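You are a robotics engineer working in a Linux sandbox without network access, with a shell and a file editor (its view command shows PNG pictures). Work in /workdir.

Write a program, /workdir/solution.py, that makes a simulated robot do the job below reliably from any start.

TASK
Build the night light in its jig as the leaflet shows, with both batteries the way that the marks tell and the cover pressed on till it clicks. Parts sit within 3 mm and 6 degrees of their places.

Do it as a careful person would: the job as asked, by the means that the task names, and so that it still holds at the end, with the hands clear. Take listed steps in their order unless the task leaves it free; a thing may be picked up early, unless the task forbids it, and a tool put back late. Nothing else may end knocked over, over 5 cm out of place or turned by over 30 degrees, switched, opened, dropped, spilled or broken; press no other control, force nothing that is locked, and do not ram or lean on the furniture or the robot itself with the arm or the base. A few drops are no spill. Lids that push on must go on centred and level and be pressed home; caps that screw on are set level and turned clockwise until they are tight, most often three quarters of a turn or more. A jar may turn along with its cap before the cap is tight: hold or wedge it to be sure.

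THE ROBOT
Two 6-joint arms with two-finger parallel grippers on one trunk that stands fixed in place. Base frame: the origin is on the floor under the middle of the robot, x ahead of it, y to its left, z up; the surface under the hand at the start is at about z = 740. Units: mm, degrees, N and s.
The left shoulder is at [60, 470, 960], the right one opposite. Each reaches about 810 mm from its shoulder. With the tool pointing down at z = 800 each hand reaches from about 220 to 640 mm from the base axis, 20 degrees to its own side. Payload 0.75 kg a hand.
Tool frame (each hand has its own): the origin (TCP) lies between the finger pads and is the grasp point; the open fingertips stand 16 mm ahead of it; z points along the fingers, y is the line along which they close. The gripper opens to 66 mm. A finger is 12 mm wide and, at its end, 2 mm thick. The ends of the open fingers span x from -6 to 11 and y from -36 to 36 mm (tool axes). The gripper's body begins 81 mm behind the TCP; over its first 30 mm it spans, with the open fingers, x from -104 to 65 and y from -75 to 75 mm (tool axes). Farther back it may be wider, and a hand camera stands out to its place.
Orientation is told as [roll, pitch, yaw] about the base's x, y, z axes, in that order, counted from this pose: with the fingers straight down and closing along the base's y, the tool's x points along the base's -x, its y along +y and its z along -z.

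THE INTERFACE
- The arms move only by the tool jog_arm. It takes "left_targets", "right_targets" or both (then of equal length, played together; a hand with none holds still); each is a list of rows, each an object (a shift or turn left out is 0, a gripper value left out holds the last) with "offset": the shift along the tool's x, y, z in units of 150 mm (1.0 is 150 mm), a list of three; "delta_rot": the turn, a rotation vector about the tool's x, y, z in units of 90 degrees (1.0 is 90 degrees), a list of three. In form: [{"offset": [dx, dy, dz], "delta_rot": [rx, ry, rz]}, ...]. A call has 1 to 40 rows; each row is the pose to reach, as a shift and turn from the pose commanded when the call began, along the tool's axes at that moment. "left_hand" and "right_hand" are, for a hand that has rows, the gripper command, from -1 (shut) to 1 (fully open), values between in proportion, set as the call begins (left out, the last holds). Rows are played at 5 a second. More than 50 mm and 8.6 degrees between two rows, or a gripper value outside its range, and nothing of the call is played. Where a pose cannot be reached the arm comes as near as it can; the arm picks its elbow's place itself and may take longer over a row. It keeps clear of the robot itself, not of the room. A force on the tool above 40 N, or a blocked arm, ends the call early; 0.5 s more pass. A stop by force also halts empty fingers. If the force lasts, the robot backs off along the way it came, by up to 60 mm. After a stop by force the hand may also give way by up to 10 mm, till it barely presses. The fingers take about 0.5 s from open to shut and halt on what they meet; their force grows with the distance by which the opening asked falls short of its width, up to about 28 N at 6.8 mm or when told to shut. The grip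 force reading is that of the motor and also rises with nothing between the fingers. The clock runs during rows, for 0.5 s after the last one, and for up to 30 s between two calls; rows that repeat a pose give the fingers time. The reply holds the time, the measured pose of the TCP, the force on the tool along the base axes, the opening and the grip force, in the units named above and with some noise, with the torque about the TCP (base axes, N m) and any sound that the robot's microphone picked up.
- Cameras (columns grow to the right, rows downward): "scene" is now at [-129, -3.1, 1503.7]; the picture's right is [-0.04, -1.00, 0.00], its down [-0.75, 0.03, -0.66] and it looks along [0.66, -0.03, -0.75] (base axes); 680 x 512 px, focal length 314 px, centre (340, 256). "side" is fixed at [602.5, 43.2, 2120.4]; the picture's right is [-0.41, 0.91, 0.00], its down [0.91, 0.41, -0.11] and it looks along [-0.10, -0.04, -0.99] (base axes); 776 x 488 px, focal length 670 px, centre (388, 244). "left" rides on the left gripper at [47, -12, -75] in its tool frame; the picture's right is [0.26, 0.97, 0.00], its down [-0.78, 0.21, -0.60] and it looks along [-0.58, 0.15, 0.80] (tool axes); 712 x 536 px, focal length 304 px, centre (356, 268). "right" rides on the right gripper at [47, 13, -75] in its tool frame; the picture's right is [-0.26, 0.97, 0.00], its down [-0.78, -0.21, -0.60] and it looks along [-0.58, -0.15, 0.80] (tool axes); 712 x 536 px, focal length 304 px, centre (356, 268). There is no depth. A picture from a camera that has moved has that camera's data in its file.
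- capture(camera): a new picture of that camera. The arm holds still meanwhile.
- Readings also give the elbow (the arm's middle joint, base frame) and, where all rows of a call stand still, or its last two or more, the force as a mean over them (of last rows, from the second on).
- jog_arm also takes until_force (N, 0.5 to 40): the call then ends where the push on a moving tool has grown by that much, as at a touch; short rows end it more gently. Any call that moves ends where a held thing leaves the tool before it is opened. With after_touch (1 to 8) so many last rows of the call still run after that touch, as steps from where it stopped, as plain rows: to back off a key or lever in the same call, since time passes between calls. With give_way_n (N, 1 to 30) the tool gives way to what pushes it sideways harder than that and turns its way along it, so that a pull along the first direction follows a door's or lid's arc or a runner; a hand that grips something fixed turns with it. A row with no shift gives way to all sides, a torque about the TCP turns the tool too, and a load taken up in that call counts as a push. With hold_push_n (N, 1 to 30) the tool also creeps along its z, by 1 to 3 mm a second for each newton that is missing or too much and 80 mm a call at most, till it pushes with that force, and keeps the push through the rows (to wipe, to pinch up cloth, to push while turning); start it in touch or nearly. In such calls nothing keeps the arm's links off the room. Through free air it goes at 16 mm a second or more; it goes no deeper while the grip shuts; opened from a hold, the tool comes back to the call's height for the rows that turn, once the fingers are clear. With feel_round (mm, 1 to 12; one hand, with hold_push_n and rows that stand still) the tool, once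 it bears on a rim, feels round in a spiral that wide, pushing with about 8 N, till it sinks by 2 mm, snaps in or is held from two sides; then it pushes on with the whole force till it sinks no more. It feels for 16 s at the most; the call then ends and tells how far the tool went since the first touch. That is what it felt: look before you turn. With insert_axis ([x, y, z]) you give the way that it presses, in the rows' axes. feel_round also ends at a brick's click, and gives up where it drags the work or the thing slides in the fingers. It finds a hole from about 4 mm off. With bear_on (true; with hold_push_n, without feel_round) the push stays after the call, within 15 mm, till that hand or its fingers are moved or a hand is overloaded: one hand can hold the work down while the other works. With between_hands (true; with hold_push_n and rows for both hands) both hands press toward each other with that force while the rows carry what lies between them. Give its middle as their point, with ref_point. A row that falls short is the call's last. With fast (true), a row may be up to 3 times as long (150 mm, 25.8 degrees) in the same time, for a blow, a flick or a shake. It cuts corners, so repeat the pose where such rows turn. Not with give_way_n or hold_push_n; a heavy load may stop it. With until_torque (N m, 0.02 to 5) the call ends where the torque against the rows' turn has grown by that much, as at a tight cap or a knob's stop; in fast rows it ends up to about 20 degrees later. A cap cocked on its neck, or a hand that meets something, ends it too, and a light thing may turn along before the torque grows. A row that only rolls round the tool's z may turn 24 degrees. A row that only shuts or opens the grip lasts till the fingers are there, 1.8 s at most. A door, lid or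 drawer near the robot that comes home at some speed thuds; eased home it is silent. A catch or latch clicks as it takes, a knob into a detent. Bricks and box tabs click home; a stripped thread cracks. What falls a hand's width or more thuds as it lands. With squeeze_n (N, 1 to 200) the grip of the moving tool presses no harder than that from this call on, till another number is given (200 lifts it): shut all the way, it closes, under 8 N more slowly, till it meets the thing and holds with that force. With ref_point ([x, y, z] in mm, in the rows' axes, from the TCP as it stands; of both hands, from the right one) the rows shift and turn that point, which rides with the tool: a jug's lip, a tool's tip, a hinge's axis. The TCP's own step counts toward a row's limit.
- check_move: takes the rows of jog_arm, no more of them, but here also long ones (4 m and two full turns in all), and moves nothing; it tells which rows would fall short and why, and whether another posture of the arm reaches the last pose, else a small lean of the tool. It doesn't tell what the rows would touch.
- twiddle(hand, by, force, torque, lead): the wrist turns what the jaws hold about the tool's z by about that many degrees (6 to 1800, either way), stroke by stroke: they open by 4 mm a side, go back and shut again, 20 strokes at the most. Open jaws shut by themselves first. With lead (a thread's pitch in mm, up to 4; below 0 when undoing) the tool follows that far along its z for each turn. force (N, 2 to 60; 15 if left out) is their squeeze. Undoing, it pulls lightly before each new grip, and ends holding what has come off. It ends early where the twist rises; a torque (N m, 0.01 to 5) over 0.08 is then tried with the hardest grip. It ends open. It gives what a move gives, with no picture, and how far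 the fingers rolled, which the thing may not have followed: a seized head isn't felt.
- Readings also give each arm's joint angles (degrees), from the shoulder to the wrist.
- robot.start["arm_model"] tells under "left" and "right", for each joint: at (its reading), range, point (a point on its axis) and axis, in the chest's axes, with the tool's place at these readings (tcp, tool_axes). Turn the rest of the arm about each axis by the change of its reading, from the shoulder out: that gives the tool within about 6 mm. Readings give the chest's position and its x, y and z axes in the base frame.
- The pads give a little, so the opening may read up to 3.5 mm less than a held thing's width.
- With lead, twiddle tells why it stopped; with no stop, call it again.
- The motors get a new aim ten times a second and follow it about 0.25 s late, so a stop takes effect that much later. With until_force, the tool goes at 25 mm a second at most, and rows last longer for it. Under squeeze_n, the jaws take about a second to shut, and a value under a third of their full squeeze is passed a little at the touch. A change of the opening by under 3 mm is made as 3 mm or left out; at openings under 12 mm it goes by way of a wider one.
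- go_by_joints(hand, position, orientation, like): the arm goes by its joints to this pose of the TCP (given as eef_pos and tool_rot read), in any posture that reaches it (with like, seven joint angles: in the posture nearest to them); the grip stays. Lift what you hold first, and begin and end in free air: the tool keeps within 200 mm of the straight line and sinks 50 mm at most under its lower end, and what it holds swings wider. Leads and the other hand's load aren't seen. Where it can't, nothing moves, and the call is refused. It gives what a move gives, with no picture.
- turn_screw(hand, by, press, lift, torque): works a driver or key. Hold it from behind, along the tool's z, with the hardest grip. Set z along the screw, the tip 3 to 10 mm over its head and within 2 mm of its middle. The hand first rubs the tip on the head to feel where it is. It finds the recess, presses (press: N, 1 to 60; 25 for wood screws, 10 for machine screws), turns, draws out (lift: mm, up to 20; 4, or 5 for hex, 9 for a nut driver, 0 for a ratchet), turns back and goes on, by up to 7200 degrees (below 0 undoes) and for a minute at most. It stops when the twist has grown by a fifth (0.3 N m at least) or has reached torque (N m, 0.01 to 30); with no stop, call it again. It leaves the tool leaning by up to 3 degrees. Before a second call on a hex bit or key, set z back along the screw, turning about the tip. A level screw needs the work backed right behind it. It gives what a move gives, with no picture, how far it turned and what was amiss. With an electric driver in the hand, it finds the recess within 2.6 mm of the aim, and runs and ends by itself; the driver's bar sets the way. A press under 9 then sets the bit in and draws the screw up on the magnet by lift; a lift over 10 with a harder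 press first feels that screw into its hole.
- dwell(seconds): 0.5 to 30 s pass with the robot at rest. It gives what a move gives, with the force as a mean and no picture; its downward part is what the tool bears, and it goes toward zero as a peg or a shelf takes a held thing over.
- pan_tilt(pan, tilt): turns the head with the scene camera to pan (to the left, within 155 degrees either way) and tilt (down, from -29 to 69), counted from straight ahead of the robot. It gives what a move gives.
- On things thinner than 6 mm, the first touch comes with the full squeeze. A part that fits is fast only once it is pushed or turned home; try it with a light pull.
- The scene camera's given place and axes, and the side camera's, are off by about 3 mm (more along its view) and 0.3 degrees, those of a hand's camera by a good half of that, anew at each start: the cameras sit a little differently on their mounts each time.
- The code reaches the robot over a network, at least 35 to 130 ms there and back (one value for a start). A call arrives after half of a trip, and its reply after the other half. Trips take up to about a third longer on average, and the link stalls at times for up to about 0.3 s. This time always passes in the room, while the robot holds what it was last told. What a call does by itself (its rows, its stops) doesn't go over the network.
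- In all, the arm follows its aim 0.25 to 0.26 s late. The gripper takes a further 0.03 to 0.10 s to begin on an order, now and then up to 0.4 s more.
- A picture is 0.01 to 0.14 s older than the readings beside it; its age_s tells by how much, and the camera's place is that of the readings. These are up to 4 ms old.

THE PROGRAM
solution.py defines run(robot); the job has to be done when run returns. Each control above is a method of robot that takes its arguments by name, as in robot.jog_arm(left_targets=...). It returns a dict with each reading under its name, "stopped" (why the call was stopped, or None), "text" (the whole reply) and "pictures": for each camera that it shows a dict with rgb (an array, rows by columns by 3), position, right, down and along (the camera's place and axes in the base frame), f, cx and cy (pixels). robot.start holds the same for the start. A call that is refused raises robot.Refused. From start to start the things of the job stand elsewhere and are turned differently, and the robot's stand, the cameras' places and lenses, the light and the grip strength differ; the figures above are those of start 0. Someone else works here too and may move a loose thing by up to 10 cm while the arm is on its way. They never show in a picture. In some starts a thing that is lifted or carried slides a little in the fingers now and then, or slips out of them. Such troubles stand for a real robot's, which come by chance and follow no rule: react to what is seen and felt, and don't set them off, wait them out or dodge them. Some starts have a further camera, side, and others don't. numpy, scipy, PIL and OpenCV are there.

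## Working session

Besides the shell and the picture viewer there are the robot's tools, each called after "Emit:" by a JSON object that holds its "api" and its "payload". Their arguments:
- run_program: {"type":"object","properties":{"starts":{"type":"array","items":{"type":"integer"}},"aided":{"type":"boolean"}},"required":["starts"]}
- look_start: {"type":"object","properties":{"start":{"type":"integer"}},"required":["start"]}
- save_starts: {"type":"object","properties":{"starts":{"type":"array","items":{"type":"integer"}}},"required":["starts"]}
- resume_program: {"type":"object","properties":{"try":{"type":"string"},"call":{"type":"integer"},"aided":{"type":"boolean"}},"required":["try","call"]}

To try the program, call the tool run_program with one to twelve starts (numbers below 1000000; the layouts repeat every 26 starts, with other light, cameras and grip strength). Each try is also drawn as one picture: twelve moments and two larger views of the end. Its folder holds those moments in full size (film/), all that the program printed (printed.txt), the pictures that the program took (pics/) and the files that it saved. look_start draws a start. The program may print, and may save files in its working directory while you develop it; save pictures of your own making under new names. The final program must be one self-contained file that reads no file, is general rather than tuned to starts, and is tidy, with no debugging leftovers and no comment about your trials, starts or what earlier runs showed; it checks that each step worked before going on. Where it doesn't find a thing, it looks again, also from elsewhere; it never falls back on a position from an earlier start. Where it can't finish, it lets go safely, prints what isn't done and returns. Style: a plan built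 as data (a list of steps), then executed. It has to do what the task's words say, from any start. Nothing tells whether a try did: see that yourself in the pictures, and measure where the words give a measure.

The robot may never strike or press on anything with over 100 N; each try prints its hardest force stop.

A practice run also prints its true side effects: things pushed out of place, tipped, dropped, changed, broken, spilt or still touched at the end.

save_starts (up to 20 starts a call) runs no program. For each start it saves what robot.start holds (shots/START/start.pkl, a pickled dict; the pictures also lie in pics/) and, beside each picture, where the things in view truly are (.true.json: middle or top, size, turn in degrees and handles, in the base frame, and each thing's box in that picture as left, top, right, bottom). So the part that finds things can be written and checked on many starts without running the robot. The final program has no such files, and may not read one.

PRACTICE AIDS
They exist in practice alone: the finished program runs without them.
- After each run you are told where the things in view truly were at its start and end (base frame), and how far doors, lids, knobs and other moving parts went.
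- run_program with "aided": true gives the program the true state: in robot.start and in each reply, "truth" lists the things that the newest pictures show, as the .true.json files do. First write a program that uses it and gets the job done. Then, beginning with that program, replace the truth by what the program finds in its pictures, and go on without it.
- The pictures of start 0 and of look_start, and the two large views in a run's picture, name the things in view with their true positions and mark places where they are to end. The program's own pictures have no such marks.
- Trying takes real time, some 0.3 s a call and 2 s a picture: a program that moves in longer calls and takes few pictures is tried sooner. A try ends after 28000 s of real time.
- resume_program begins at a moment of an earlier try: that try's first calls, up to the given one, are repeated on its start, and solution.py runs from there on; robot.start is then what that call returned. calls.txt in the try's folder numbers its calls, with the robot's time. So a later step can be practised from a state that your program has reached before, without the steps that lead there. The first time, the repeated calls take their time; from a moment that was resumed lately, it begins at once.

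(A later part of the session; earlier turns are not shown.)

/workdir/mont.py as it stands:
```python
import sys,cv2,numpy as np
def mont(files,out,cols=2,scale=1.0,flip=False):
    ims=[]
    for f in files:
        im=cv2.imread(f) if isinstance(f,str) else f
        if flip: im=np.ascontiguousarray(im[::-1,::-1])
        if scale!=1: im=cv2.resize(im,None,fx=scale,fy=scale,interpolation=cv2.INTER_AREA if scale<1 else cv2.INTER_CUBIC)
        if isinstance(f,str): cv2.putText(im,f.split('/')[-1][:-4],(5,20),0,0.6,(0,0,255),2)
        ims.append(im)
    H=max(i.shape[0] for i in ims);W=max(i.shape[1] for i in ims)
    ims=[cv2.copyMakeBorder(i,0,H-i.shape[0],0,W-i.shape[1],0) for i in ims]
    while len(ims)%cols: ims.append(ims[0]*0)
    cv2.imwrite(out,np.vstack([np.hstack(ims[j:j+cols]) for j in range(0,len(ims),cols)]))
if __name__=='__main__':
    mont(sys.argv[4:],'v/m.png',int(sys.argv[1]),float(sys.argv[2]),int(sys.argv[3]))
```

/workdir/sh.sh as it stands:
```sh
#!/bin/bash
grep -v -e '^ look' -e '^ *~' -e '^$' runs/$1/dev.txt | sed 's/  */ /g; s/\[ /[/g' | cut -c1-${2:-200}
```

```bash
cd /workdir && ./sh.sh 018_start36 220; cat ov.py
```

```text
== 0 make_way #0
== 1 take_stock #4
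 survey 0 (#6) jig 539 -9 -91; tray 549 257 -90; rack 550 -254 -89; leafle 700 54 -92; cover 619 284 93; light 552 254 90; first 423 218 0; second 424 25 -158
== 2 study_jig left #6
== 3 study_jig right #15
== 4 seat first battery #24
 - locate #24
 plan first battery left w14/25 cost 2.7 along 2 z -2 lean 30 cam up roll 6 (0 s)
 - pick #26
 ?12 jig True 0.69 of 79 s0.8 / 1.00 of 79 s1.3 moved [-2.7 -2.2 2.7 0.2 -0.2 -0.1] vs truth [3. -5.3 0.4] -0.4
 gap 12.4 F 32.9 off plan [0.2 -0. -1.7 -0. -0. -0. ]
 - insert #38
 peck [0.8 1.6 -0.2 0.1 -0.2 0.1]
 misfit 20 over 4.2 beside 1.5 [0.5 1.8 3.9 -0. -0.2 -0.1] vs truth [4.1 -5. 0.1] -0.5
 pushed (6, 11) False moved [-0.7 0.1 -3.6]
 - release #58
 - locate #60
 misfit 22 over 1.8 beside 0.2 [0.1 -0.2 1.8 6.3 0.1 0. ] vs truth [3.5 -5.5 0.1] -0.4
 - press #62
 ?whiter 0.00 look 23
 ?whiter 0.00 look 24
 !#70 jog_arm 8 heard: snap
 pushed (8, 14, 22, 30) True moved [0.6 -0.9 -2.6]
 - locate #72
 ?whiter 0.00 look 26
 misfit 26 over -0.2 beside 0.6 [0.2 0.4 -0.5 6.1 -0.7 0.4] vs truth [4. -5.5 -0.2] -0.1
== 5 seat second battery #74
 - locate #74
 ?whiter -0.27 look 27
 plan second battery left w14/25 cost 4.0 along 3 z 0 lean 42 cam up roll 0 (0 s)
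 - pick #77
 ?28 second battery True 0.53 of 57 s0.7 / 1.00 of 49 s1.0 moved [-0.2 -0.3 -0.7 -0. 0.1 0.6] vs truth [1.8 -5.1 -0.3] -0.5
 ?29 second battery True 0.34 of 61 s0.2 / 0.96 of 53 s1.0 moved [-0.1 -0.1 -0.1 -0. -0. 0.3] vs truth [1.7 -5.2 -0.2] -0.2
 ?30 second battery True 0.52 of 61 s0.8 / 0.96 of 52 s1.3 moved [0.2 0.2 -0.4 -0. -0. -0.3] vs truth [1.7 -5. -0.2] -0.4
 gap 12.2 F 33.1 off plan [0.4 -0. -0.3 -0. -0.1 0. ]
 - insert #89
 ?whiter 0.00 look 31
 ?whiter 0.00 look 33
 ?whiter 0.00 look 35
 peck [0.2 1.6 -0.3 0. -0.3 -0.1]
 ?whiter 0.00 look 37
 misfit 38 over 1.7 beside 1.4 [-0.2 1.5 1. -0. -1. -0.1] vs truth [2.9 -5. -1.7] -0.7
 !#112 jog_arm 11 heard: snap
 pushed (6, 11) True moved [-0.5 -0.5 -2.6]
 - release #113
 - locate #115
 misfit 40 over 0.3 beside 0.8 [-0.1 0.7 0. 12.3 -0.7 0.1] vs truth [2.4 -5.1 -2.4] -0.4
== 6 seat light bar #117
 - locate #117
 ?41 light bar True 0.90 of 527 s3.8 / 0.90 of 527 s0.4 moved [-1.2 0.4 0. -0.9 0.2 0.1] vs truth [5.7 -4.6 -7. ] -0.3
 plan light bar left w36/47 cost 7.3 along -22 z 4 lean 30 cam up roll -6 (1 s)
 - pick #120
 ?42 light bar True 0.97 of 699 s5.8 / 0.97 of 705 s0.7 moved [0.2 0.2 3.3 0.2 -0.8 -0.2] vs truth [6.5 -4.9 -3.4] -0.6
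 gap 35.1 F 33.1 off plan [2.1 0. 1.5 0. 0.1 0. ]
 - insert #131
 ?45 light bar True 0.86 of 399 s3.6 / 0.91 of 399 s3.0 moved [-1.6 0.7 -0. 5.1 -0.2 0.7] vs truth [3.8 -6.7 -4.4] -0.2
 ?46 light bar True 0.96 of 735 s4.3 / 0.97 of 733 s1.8 moved [1.5 -0.2 0.1 1.9 0.2 0. ] vs truth [4. -8. -4.] -0.1
 TROUBLE #136 the left arm can't get there from where it stands
 - insert #136
 TROUBLE #136 the light bar can't be put down as it is held
 - lay_down #136
 - release #143
 - locate #145
 plan light bar left w36/47 cost 5.5 along -13 z 5 lean 42 cam up roll 0 (0 s)
 - pick #148
 ?49 light bar True 1.00 of 461 s4.4 / 1.00 of 463 s0.6 moved [-1.2 1.3 -2.2 -0.3 0.4 0.4] vs truth [3.1 -4.7 -0.6] -0.4
 gap 34.8 F 33.0 off plan [1.1 0. -0.2 0. 0.1 0. ]
 - insert #160
 ?53 light bar True 0.94 of 815 s3.6 / 0.95 of 814 s0.9 moved [2.2 -0.3 0.9 -0.6 -0.1 -0.1] vs truth [3.3 -8.4 -3.1] -0.6
 peck [2. 2.3 0. 0.7 -0.6 -0.2]
 misfit 59 over 7.6 beside 3.3 [2. 2.3 6.9 0.5 -0.6 -0.2] vs truth [2.8 -8. -2.7] -0.8
 peck [1.1 0.6 0. -0.2 -0. 0. ]
 misfit 61 over -0.3 beside 1.2 [0.8 0.8 -0.4 -0.2 0.1 0. ] vs truth [2.4 -7.8 -2.9] -0.5
 - release #180
 - locate #182
 misfit 63 over -0.4 beside 1.4 [1.1 0.9 -0.6 -0. 0.1 0. ] vs truth [2.4 -8.1 -3.1] -0.6
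== 7 seat cover #184
 - locate #184
 ?64 cover True 1.00 of 592 s4.1 / 1.00 of 589 s0.6 moved [-1.1 -0. 2.9 -0.1 0.3 -0.2] vs truth [6.1 -8.6 -1.9] -0.4
 plan cover left w56/66 cost 1.2 along 13 z 23 lean -42 cam up roll 0 (0 s)
 - pick #187
 gap 55.4 F 32.8 off plan [1.5 0. -0.4 0. 0.1 0. ]
 - insert #197
 ?69 cover True 0.70 of 821 s2.2 / 0.68 of 821 s1.1 moved [-0.7 -0.4 0.1 -0.7 0. 0. ] vs truth [2.9 -6. -2.8] -0.4
 ?73 jig True 0.66 of 63 s0.4 / 0.68 of 63 s0.2 moved [-0. -0.1 -0. -0. 0. -0. ] vs truth [2.7 -6.7 -2.1] -0.6
 peck [-0.5 -1.2 0. -0.3 0.2 0. ]
 misfit 75 over 0.8 beside 1.2 [-0.4 -1. 0.2 -0.1 0.4 -0.1] vs truth [2.7 -6. -3.8] -0.7
 !#217 jog_arm 24 heard: snap
 pushed (10, 17, 24, 30) True moved [-1.1 -1.2 -2.4]
 - release #218
 - locate #220
 misfit 77 over -1.0 beside 1.0 [0.3 1. -1.1 0.6 -0.1 -0. ] vs truth [3.5 -6. -3.2] -0.6
== 8 seat meadow pane #222
 - locate #222
 plan meadow pane right w3/20 cost 1.1 along 8 z 30 lean -36 cam up roll 0 (0 s)
 - pick #224
 ?79 meadow pane True 0.41 of 156 s0.5 / 0.89 of 119 s0.1 moved [-0.2 0.3 -0.2 0.3 0.4 0.2] vs truth [-0.1 -6. -2.6] -0.4
 ?80 meadow pane False 0.50 of 138 s0.3 / 0.60 of 112 s0.2 moved [0. 0. 0. 0. 0. 0.] vs truth [-0.1 -6.1 -2.5] -0.4
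 TROUBLE #230 the meadow pane is not where it was
 - locate #230
 plan meadow pane right w3/20 cost 1.1 along 8 z 30 lean -36 cam up roll 0 (0 s)
 - pick #233
 ?84 meadow pane True 0.64 of 107 s0.3 / 0.57 of 121 s0.2 moved [-0. 0. 0. 0. -0. -0.] vs truth [0. -5.9 -3. ] -0.5
 gap 1.9 F 33.0 off plan [-0.1 0. -1. -0. 0. 0. ]
 - insert #244
 ?86 meadow pane True 0.68 of 107 s0.8 / 0.56 of 106 s0.8 moved [-1.8 -0.1 -0.2 -0.1 1.5 0.2] vs truth [3.9 -7.4 -4.1] -0.5
 peck [-2.3 2.5 0. 0.3 0.5 -0.4]
 misfit 92 over 12.6 beside 3.8 [-2. 2.9 11.9 0.3 1. -0.4] vs truth [3.4 -7.7 -3.3] -1.0
 peck [-1.4 0.2 0. 0.1 0.4 0. ]
 ?94 cover True 0.69 of 308 s0.9 / 0.71 of 308 s0.4 moved [-0.3 -0. -0.1 -0.3 -0.1 0.1] vs truth [2.3 -7.4 -2.5] -0.6
 ?94 meadow pane True 0.69 of 119 s0.6 / 0.71 of 111 s0.4 moved [0.1 0.1 -0.1 0.2 0.1 0.1] vs truth [2.8 -8. -3.9] -0.7
 misfit 94 over 0.8 beside 0.7 [-0.4 0.5 0.3 0.6 0.5 -0.1] vs truth [2.8 -8. -3.9] -0.7
 - release #268
 - locate #270
 misfit 96 over -2.1 beside 0.1 [-0.1 0. -3.3 0.2 1.4 -0.1] vs truth [2.5 -7.8 -6.5] -0.8
== 9 seat mountain pane #272
 - locate #272
 plan mountain pane right w3/20 cost 1.4 along 7 z 66 lean -42 cam up roll 0 (0 s)
 - pick #275
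 ?98 mountain pane True 0.44 of 128 s0.9 / 0.89 of 60 s0.2 moved [-0.2 1.1 -0.7 0.4 0.3 -0.1] vs truth [0.4 -6.8 -3.6] -0.6
 gap 1.9 F 32.9 off plan [0.4 0. -1.2 0. -0.1 0. ]
 - insert #287
 peck [-0.5 2.6 0. 0.2 0.6 -0.4]
 ?107 cover True 0.64 of 220 s0.2 / 0.65 of 220 s0.1 moved [0. 0. -0. -0. 0. -0.] vs truth [2.3 -7.2 -2.6] -0.6
 ?108 mountain pane True 0.70 of 82 s1.0 / 0.70 of 82 s0.4 moved [0.4 -0.3 -0. -0.2 -0.3 0.1] vs truth [3.7 -7.1 -3.9] -1.1
 misfit 108 over 11.8 beside 3.4 [0.6 2.9 11.5 0.1 0.3 -0.4] vs truth [3.7 -7.1 -3.9] -1.1
 peck [-0. 2.3 0. 0.2 0.3 -0.1]
 ?109 cover True 0.66 of 224 s0.7 / 0.67 of 225 s0.2 moved [0. -0.1 -0.1 -0. 0. -0. ] vs truth [2.3 -7.2 -2.6] -0.7
 misfit 110 over 11.8 beside 3.1 [0.9 2.7 11.5 0.1 0.3 -0.2] vs truth [3.5 -7.4 -3.9] -0.8
 peck [-0.7 0.4 0. 0. 0.1 -0.2]
 ?112 mountain pane True 0.64 of 93 s0.3 / 0.60 of 74 s1.6 moved [-0.2 -0.1 0.2 -0. 0.1 0. ] vs truth [3.2 -7.8 -3.4] -0.8
 misfit 112 over 0.1 beside 0.7 [-0.4 0.5 0.1 -0. -0. -0.2] vs truth [3.2 -7.8 -3.4] -0.8
 - release #313
 - locate #315
 ?114 mountain pane False 0.53 of 49 s0.8 / 0.61 of 70 s0.5 moved [0. 0. 0. 0. 0. 0.] vs truth [2.7 -6.9 -6.5] -0.8
 misfit 114 over -3.0 beside 0.3 [-0.1 0.1 -3.1 0.2 -0.1 -0.2] vs truth [2.7 -6.9 -6.5] -0.8
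== 10 seat sun pane #317
 - locate #317
 plan sun pane right w3/20 cost 1.7 along 17 z 96 lean -48 cam up roll 0 (0 s)
 - pick #320
 ?116 jig False 0.30 of 55 s0.3 / 0.62 of 27 s0.2 moved [0. 0. 0. 0. 0. 0.] vs truth [2.8 -6.4 -1.9] -0.6
 ?116 sun pane True 0.67 of 126 s0.5 / 0.80 of 101 s1.3 moved [0.2 -7.8 -1.1 -3.3 0. 1. ] vs truth [-3.7 -7.5 -4.5] 0.3
 TROUBLE #324 the sun pane is not where it was
 - locate #324
 ?117 sun pane True 0.57 of 120 s1.3 / 1.00 of 83 s1.1 moved [-0.1 7.2 0.8 2.6 -0.1 -1.2] vs truth [0.4 -7.2 -4.1] -0.9
 plan sun pane right w3/20 cost 1.7 along 17 z 96 lean -48 cam up roll 0 (0 s)
 - pick #327
 ?118 jig True 0.33 of 54 s0.3 / 0.91 of 15 s0.1 moved [0.4 -0.6 -0.5 -0. -0.1 0.1] vs truth [2.7 -6.4 -1.9] -0.6
 ?118 sun pane True 0.59 of 96 s1.2 / 0.80 of 118 s1.2 moved [-0.6 -7.8 -2.3 -2.5 -0.2 1. ] vs truth [-4.4 -6.2 -6.3] 0.2
 TROUBLE #331 the sun pane is not where it was
 - locate #331
 ?119 sun pane True 0.60 of 115 s1.6 / 0.99 of 87 s1.2 moved [0.7 7.5 2.6 2.4 0.3 -1. ] vs truth [0.4 -7.2 -4. ] -0.8
 plan sun pane right w3/20 cost 1.7 along 17 z 96 lean -48 cam up roll 0 (0 s)
 - pick #334
 ?121 sun pane True 0.69 of 86 s0.2 / 0.72 of 126 s1.7 moved [-0.2 -10.3 -2. -4.2 -0.1 1. ] vs truth [-5.2 -6.8 -5.9] 0.2
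 TROUBLE #340 the sun pane is not where it was
 - locate #340
 plan sun pane right w3/20 cost 1.7 along 17 z 96 lean -48 cam up roll 0 (0 s)
 - pick #343
 ?123 jig False 0.40 of 41 s0.3 / 0.44 of 44 s0.1 moved [0. 0. 0. 0. 0. 0.] vs truth [2.7 -6.5 -1.9] -0.6
 ?123 sun pane True 0.47 of 101 s0.5 / 0.62 of 87 s1.1 moved [2.3 -6.3 -2.4 -2.4 0.7 0.4] vs truth [-8. -11.6 -5.3] 1.1
 ?124 jig False 0.50 of 33 s0.4 / 0.59 of 42 s0.1 moved [0. 0. 0. 0. 0. 0.] vs truth [2.6 -6.5 -1.9] -0.6
 ?124 sun pane True 0.47 of 95 s0.3 / 0.68 of 106 s0.8 moved [2. 3.6 -2.3 1.7 0.6 0.4] vs truth [-6.7 -14.5 -7.6] 1.4
 ?125 jig True 0.59 of 33 s0.5 / 0.60 of 34 s0.1 moved [0. -0.3 0.2 -0. 0. 0. ] vs truth [2.7 -6.5 -1.9] -0.6
 ?125 sun pane True 0.55 of 73 s0.5 / 0.71 of 108 s0.5 moved [-1.9 2.7 -0.5 1.2 0.8 -0.3] vs truth [-5.5 -13.5 -8.3] 1.0
 gap 2.4 F 32.6 off plan [-0.2 0. -1.1 0. -0.3 0. ]
 - insert #356
 ?127 sun pane True 0.64 of 89 s1.0 / 0.76 of 87 s1.1 moved [-10.9 -1. 3.4 -0.7 5.7 -0.3] vs truth [3.8 -9.6 -4.5] -0.2
 ?130 cover True 0.61 of 181 s0.3 / 0.60 of 182 s0.2 moved [0. -0. -0. 0. -0. -0.] vs truth [3.2 -7.2 -2.6] -0.7
 peck [-3. 2.8 0. 0.2 1.1 -0.6]
 ?132 cover True 0.56 of 172 s0.3 / 0.56 of 173 s0.2 moved [0. 0. -0. -0. -0. 0.] vs truth [2.2 -7.2 -2.6] -0.7
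 ?133 sun pane True 0.67 of 100 s0.6 / 0.65 of 100 s0.4 moved [-0.5 -0.2 0.3 -0.1 0.2 0.1] vs truth [3.4 -8.8 -3.8] -1.2
 misfit 133 over 12.8 beside 4.3 [-3.3 2.2 11.7 -0.2 1.4 -0.5] vs truth [3.4 -8.8 -3.8] -1.2
 peck [-2.1 -0.4 -0. 0.1 0.3 -0. ]
 misfit 135 over 0.9 beside 1.3 [-1.1 0.4 0.9 0.3 -0. -0.2] vs truth [3.9 -8.2 -3.6] -0.9
 - release #379
 - locate #381
 ?136 cover True 0.58 of 179 s0.8 / 0.47 of 209 s0.5 moved [0. -0.1 -0. 0. 0. -0. ] vs truth [3.2 -7.2 -2.6] -0.7
 ?137 cover True 0.65 of 99 s0.5 / 0.66 of 98 s0.1 moved [-0.1 -0. -0. -0. 0. -0. ] vs truth [3.2 -7.2 -2.6] -0.7
 misfit 137 over -1.5 beside 1.6 [-0.3 -0.8 -2.4 2.4 -1.2 -0.9] vs truth [2.2 -5.5 -5. ] -1.6
== 11 withdraw #383
The night light is built.
calls 385 pictures 138 real 1096 cpu 50
"""python ov.py run look... : overlays"""
import pickle,sys,glob,os
from core import *
from mont import mont
np.set_printoptions(precision=2,suppress=True,linewidth=200)
class Fake: pass
def load(run): return pickle.load(open(glob.glob(f'/workdir/runs/{run}*/log.pkl')[0] if not os.path.exists(f'/workdir/runs/{run}') else f'/workdir/runs/{run}/log.pkl','rb'))
KINDS=make_kinds()
def restore(l,key='before'):
    st=l.get(key) or l['before']
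    import copy;st=copy.deepcopy(st)
    arms=Arms.__new__(Arms);arms.arms={}
    for s,d in st['arms'].items(): a=Arm.__new__(Arm);a.__dict__=d;arms.arms[s]=a
    b=Belief.__new__(Belief);b.__dict__=st['belief']
    e=Eyes(arms,b,KINDS);e.whites=st['whites'];e.mounts=st['mounts'];e.__dict__.update(st.get('eyes',{}))
    pic=dict(l['pic']);pic['rgb']=cv2.imdecode(pic['rgb'],1)
    return e,View(pic,st['whites'].get(l['side'])),pic
def draw(e,view,pic,side,names=None,scale=2,crop=None,size=None,lines=True):
    cam=view.pose if side=='scene' else e.belief.pose(side+' camera')
    im=cv2.resize(np.ascontiguousarray(pic['rgb'][:,:,::-1]),None,fx=scale,fy=scale,interpolation=cv2.INTER_CUBIC)
    for n in (names or e.known()+([side+' hand'] if side!='scene' else []))*lines:
        solids=e.kinds[n].solids if n in e.kinds else finger_solids(round(2*e.arms[side].gap)/2)
        if n=='leaflet': solids=[Solid(solids[0].corners[:4],solids[0].corners[4:],'led')]
        pts,pix,nor,paints,w=view.trace(solids,inv(cam)@e.belief.pose(n),e.scene(cam,side,(n,)),3)
        for p in pix: cv2.circle(im,tuple(np.round(((p+.5)*scale-.5)*8).astype(int)),7,(255,0,255) if n in FIXTURES else (0,0,255),-1,cv2.LINE_AA,3)
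    if crop is not None:
        c=view.project(apply(inv(cam),crop))*scale;c=np.clip(c,np.array(size)/2,np.array(im.shape[1::-1])-np.array(size)/2)
        im=cv2.getRectSubPix(im,size,(float(round(c[0])),float(round(c[1]))))
    return im if side=='scene' else np.ascontiguousarray(im[::-1,::-1])
if __name__=='__main__':
    opts=dict(a.split('=') for a in sys.argv[1:] if '=' in a);ims=[]
    for a in [a for a in sys.argv[1:] if '=' not in a]:
        if not a.isdigit(): L=load(a)['looks'];run=a;continue
        l=L[int(a)];e,view,pic=restore(l,opts.get('key','after'))
        at=opts.get('at');at=l['tracked'][-1] if at=='last' else at and next(n for n in e.known() if at in n)
        im=draw(e,view,pic,l['side'],None,float(opts.get('scale',1)),at and apply(e.belief.pose(at),[0,0,float(opts.get('z',0))]),tuple(map(int,opts.get('size','600x450').split('x'))),opts.get('lines','1')=='1')
        cv2.putText(im,run.split('start')[-1]+':'+a+l['side'][0],(5,20),0,0.6,(255,0,0),2);ims.append(im)
    mont(ims,'v/m.png',int(opts.get('cols',2)))
```

```bash
cd /workdir && python ov.py 018_start26 70 71 84 111 112 113 cols=2 && cp v/m.png v/a.png && python ov.py 018_start36 79 80 116 117 118 121 cols=2 && cp v/m.png v/b.png
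```

```text
(no output)
```

View /workdir/v/a.png

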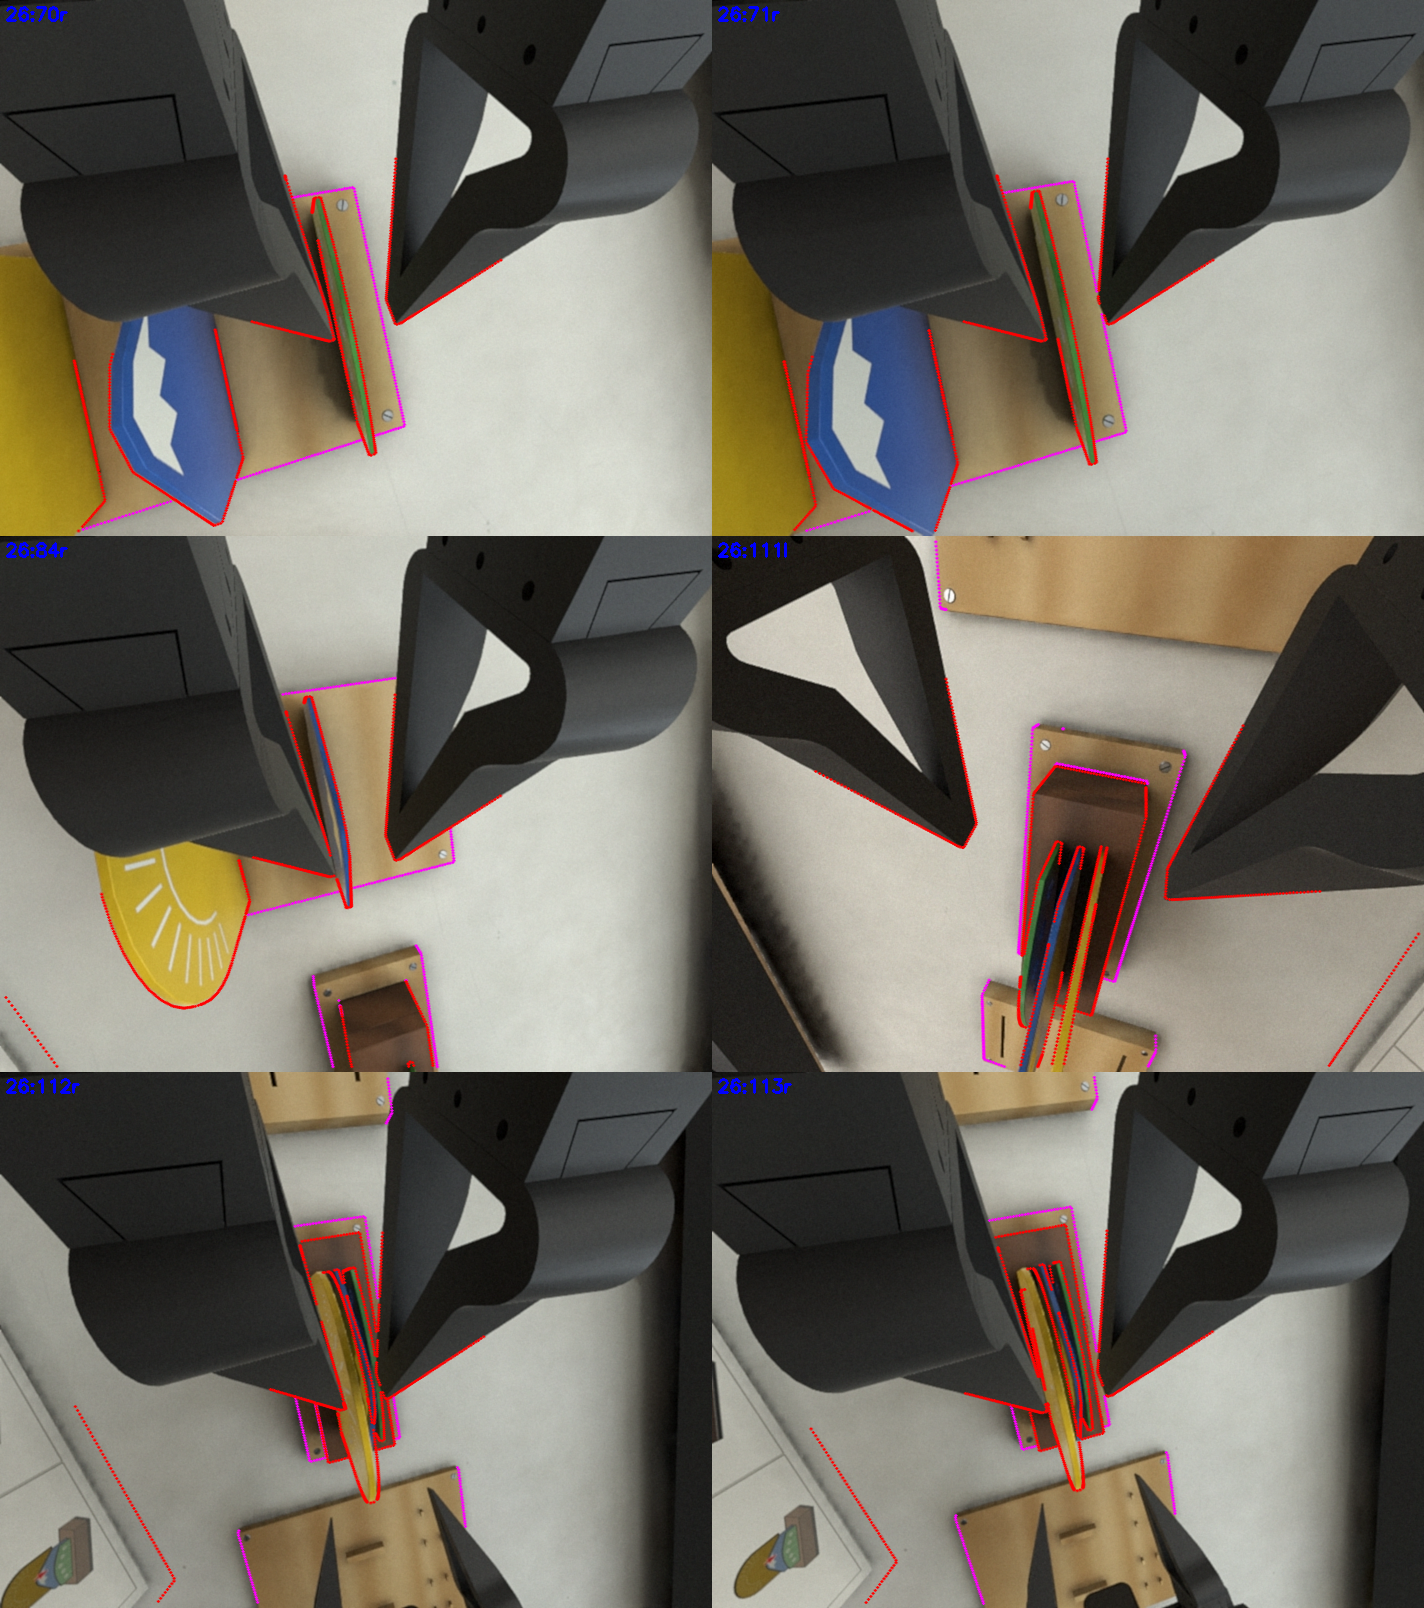

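View /workdir/v/b.png

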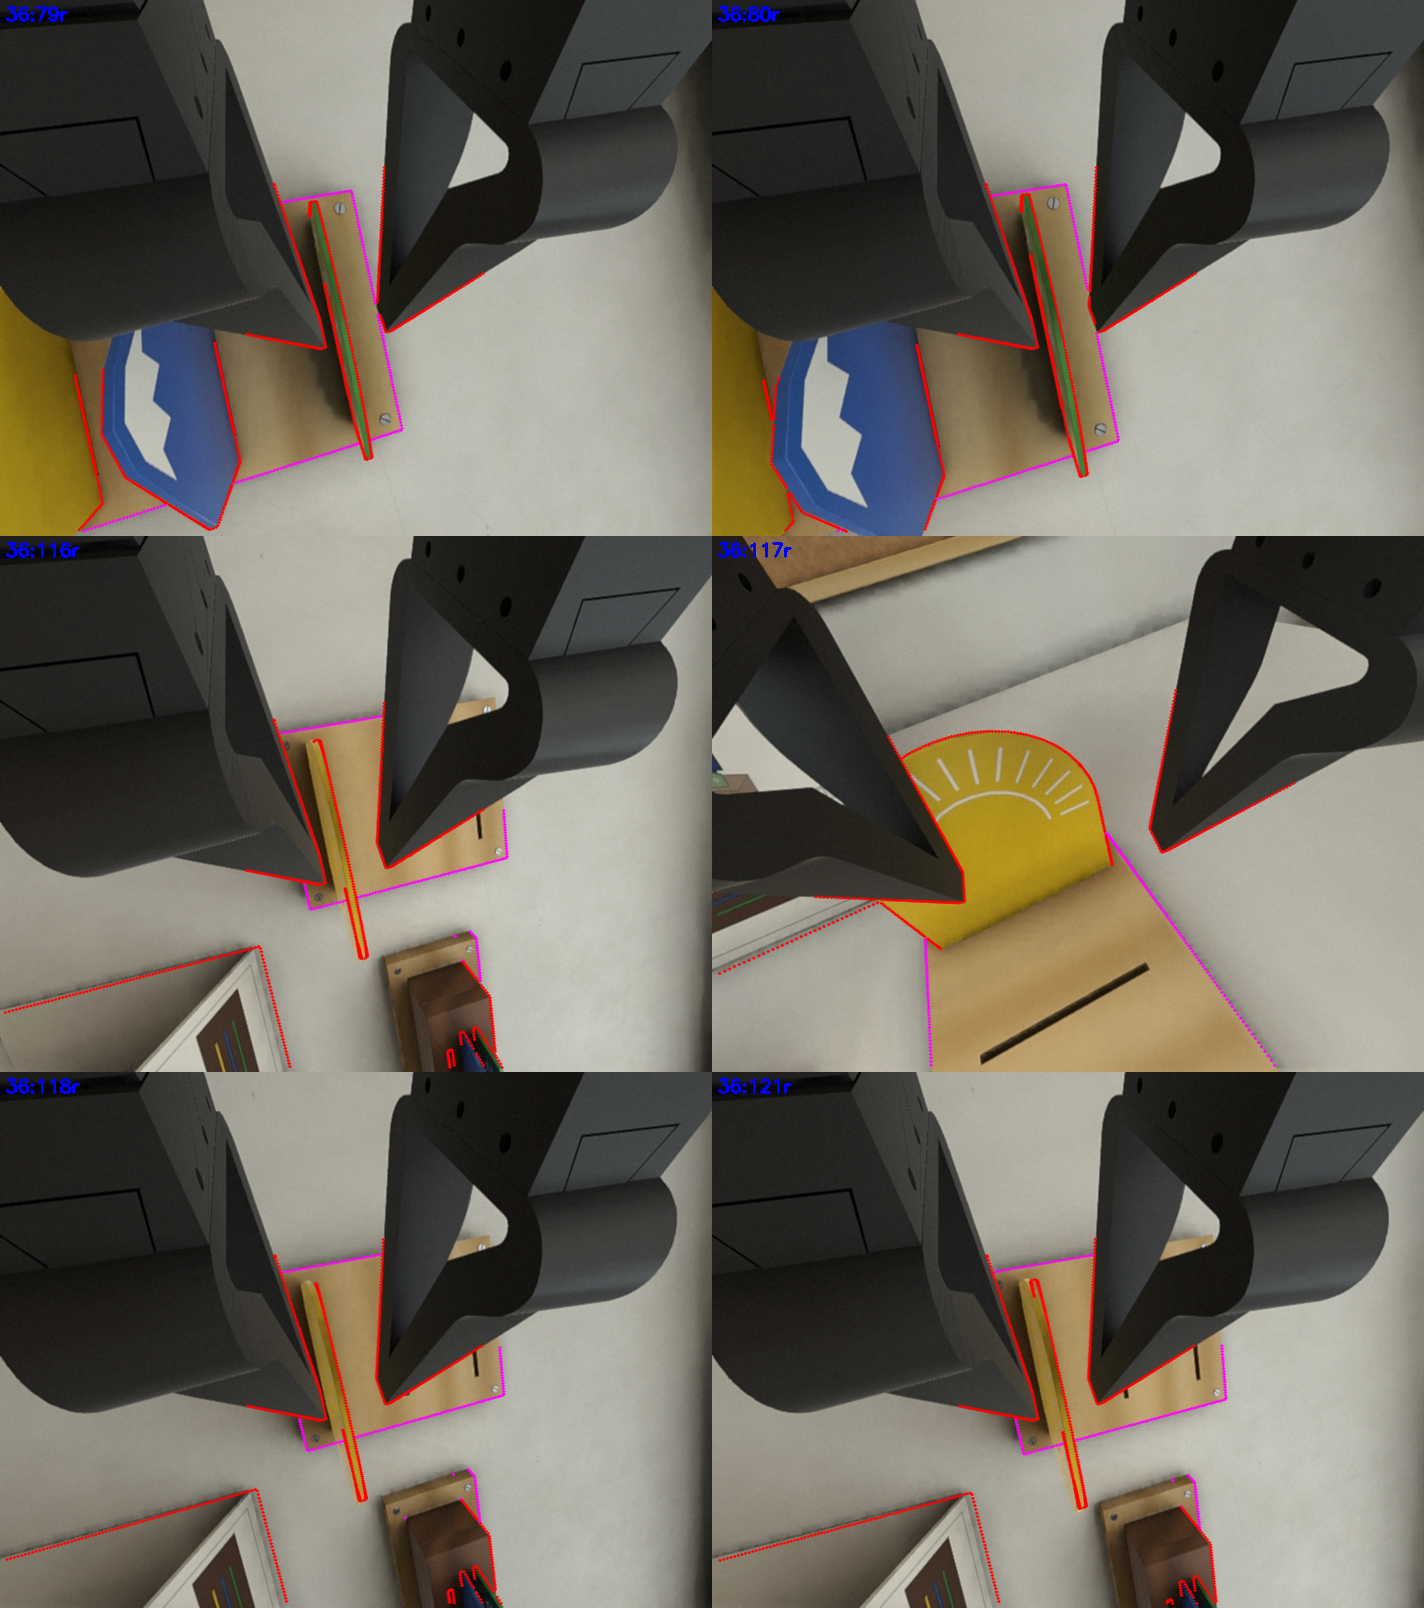

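```bash
cd /workdir && python ov.py 018_start26 122 124 128 129 138 139 cols=2 && cp v/m.png v/a.png; grep -n -A12 'look 121 ' runs/018_start26/dev.txt | cut -c1-200;  grep -n -A40 'look 126 ' runs/018_start26/dev.txt | cut -c1-200
```

```text
473: look 121 (#306) right
474-    ?121 sun pane True 0.60 of 90 s1.5 / 0.54 of 84 s0.8 moved [ 0.  -0.2  0.3  0.3  0.2 -0.1] vs truth [ -0.  -10.9  -0.5] -0.4
475-   ~trim [ 2.1 -0.2 -0.4  0.   0.1  0. ]
476-   gap 1.9 F 33.2 off plan [-0.8  0.  -0.5  0.  -0.1  0. ]
477- - insert #310
478-   ~travel #311 right [552. -33. 937.] q [ 30.  52.  43.  45.  65. 108.]
479-   ~travel #312 left [541. 103. 850.] q [22. 50. 74. 78. 59. 64.]
480- look 122 (#313) left
481-    ~122 sun pane True 0.86 of 152 s1.2 moved [-2.9  0.1  0.4  0.3  1.4 -0.6] vs truth [ 1.1 -9.6 -0.2] -0.4
482- look 123 (#314) right
483-    ~123 sun pane True 0.73 of 89 s2.4 moved [-0.4 -0.2 -0.8 -0.3 -0.   0.2] vs truth [ 1.  -9.  -0.8] -0.2
484-   ~trim [ 1.7  0.7  0.4  0.4 -0.3  0.1]
485- look 124 (#316) left
491: look 126 (#319) left
492-    ~126 sun pane True 0.93 of 77 s0.7 moved [-0.2 -0.2  0.  -0.2  0.1 -0.1] vs truth [ 1.6 -1.6 -2.6] -0.4
493- look 127 (#320) right
494-    ?127 jig True 0.69 of 56 s0.1 / 0.71 of 56 s0.1 moved [ 0.  0.  0.  0.  0. -0.] vs truth [ 2.  -2.7 -1.1] -0.1
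495-    ?127 cover True 0.50 of 64 s0.8 / 0.82 of 38 s0.3 moved [-0.2 -0.7 -0.6 -0.1 -0.1 -0. ] vs truth [ 1.9 -3.5 -1.8] -0.1
496-    ~127 sun pane True 0.88 of 81 s1.0 moved [ 1.6 -0.1 -0.1 -0.  -1.  -0.1] vs truth [ 1.6 -2.3 -2.3] -0.4
497-   peck [-1.7  1.2  0.   0.   0.3 -0.2]
498- look 128 (#324) left
499-    ~128 sun pane True 0.96 of 75 s0.7 moved [-0.3 -0.9 -0.2 -0.5  0.1  0.2] vs truth [ 2.2 -1.8 -1.8] -0.0
500- look 129 (#325) right
501-    ?129 jig True 0.64 of 53 s0.3 / 0.64 of 53 s0.1 moved [-0.1  0.1  0.1  0.   0.1 -0. ] vs truth [ 1.  -2.7 -1.1] -0.1
502-    ~129 sun pane True 0.84 of 83 s0.7 moved [ 1.7 -0.2 -0.2 -0.1 -0.9 -0.2] vs truth [ 1.9 -2.  -2. ] -0.2
503-   misfit 129 over 9.3 beside 0.5 [-0.4 -0.2  8.7 -0.5 -0.7 -0.1] vs truth [ 1.9 -2.  -2. ] -0.2
504-   peck [-1.9 -0.1  0.   0.3  0.2  0.2]
505- look 130 (#329) left
506-    ~130 sun pane True 0.84 of 73 s0.8 moved [ 0.  -0.3 -0.1 -0.2  0.  -0.4] vs truth [ 1.8 -2.7 -1.8] -0.3
507- look 131 (#330) right
508-    ?131 jig True 0.67 of 52 s0.3 / 0.67 of 52 s0.2 moved [ 0.  -0.2  0.2 -0.  -0.   0. ] vs truth [ 1.  -2.7 -1.1] -0.1
509-    ?131 cover True 0.68 of 68 s0.5 / 0.83 of 56 s0.3 moved [-0.4 -0.3 -0.6 -0.  -0.  -0. ] vs truth [ 0.9 -3.5 -1.8] -0.1
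510-    ~131 sun pane True 0.83 of 81 s0.4 moved [ 0.1 -0.   0.2  0.  -0.1 -0. ] vs truth [ 1.7 -2.8 -1.3] -0.2
511-   misfit 131 over 8.5 beside 1.8 [-1.7 -0.6  8.4  0.1  0.1 -0.2] vs truth [ 1.7 -2.8 -1.3] -0.2
512-   peck [-2.  -0.4  0.   0.4  0.3  0.3]
513- look 132 (#336) left
514-    ~132 sun pane True 0.83 of 93 s1.1 moved [-0.7  0.9  0.1  0.3  0.3  0.5] vs truth [ 2.  -2.4 -1.5] -0.2
515- look 133 (#337) right
516-    ?133 jig True 0.67 of 51 s0.7 / 0.66 of 52 s0.3 moved [ 0.1  0.6  0.   0.2  0.  -0. ] vs truth [ 1.  -2.7 -1.1] -0.1
517-    ~133 sun pane True 0.83 of 82 s0.5 moved [ 1.2 -0.1 -0.1 -0.1 -0.6 -0.1] vs truth [ 1.8 -2.4 -1.6] -0.3
518-   misfit 133 over 8.3 beside 1.8 [-1.6  0.1  8.   0.6 -0.3  0.8] vs truth [ 1.8 -2.4 -1.6] -0.3
519-   peck [-0.9 -1.1 -0.  -0.  -0.1  0.1]
520- look 134 (#342) left
521-    ~134 sun pane True 0.80 of 89 s0.5 moved [-0.  -0.  -0.1  0.1 -0.1 -0.2] vs truth [ 1.8 -2.3 -2.2] -0.1
522- look 135 (#343) right
523-    ?135 jig True 0.64 of 52 s0.4 / 0.64 of 52 s0.1 moved [ 0.2 -0.2  0.  -0.  -0.1  0. ] vs truth [ 1.  -2.7 -1.1] -0.1
524-    ?135 cover True 0.52 of 76 s0.5 / 0.86 of 42 s0.3 moved [-0.5 -0.3 -0.5  0.  -0.   0.1] vs truth [ 0.9 -3.5 -1.8] -0.1
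525-    ~135 sun pane True 0.80 of 82 s0.4 moved [ 0.4  0.   0.1  0.  -0.2 -0.1] vs truth [ 1.7 -2.8 -1.6] -0.2
526-   misfit 135 over 8.3 beside 0.8 [-0.3 -0.7  8.1 -0.  -0.2 -0.2] vs truth [ 1.7 -2.8 -1.6] -0.2
527-   peck [-1.5  0.8  0.  -0.1  0.3 -0.2]
528- look 136 (#347) left
529-    ~136 sun pane True 0.97 of 73 s0.4 moved [-0.3 -0.6 -0.1 -0.2  0.2  0.2] vs truth [ 1.4 -3.1 -1.5] -0.1
530- look 137 (#348) right
531-    ?137 jig True 0.67 of 51 s0.4 / 0.69 of 50 s0.2 moved [ 0.4  0.2  0.3  0.  -0.1 -0. ] vs truth [ 1.  -2.7 -1.1] -0.1
```

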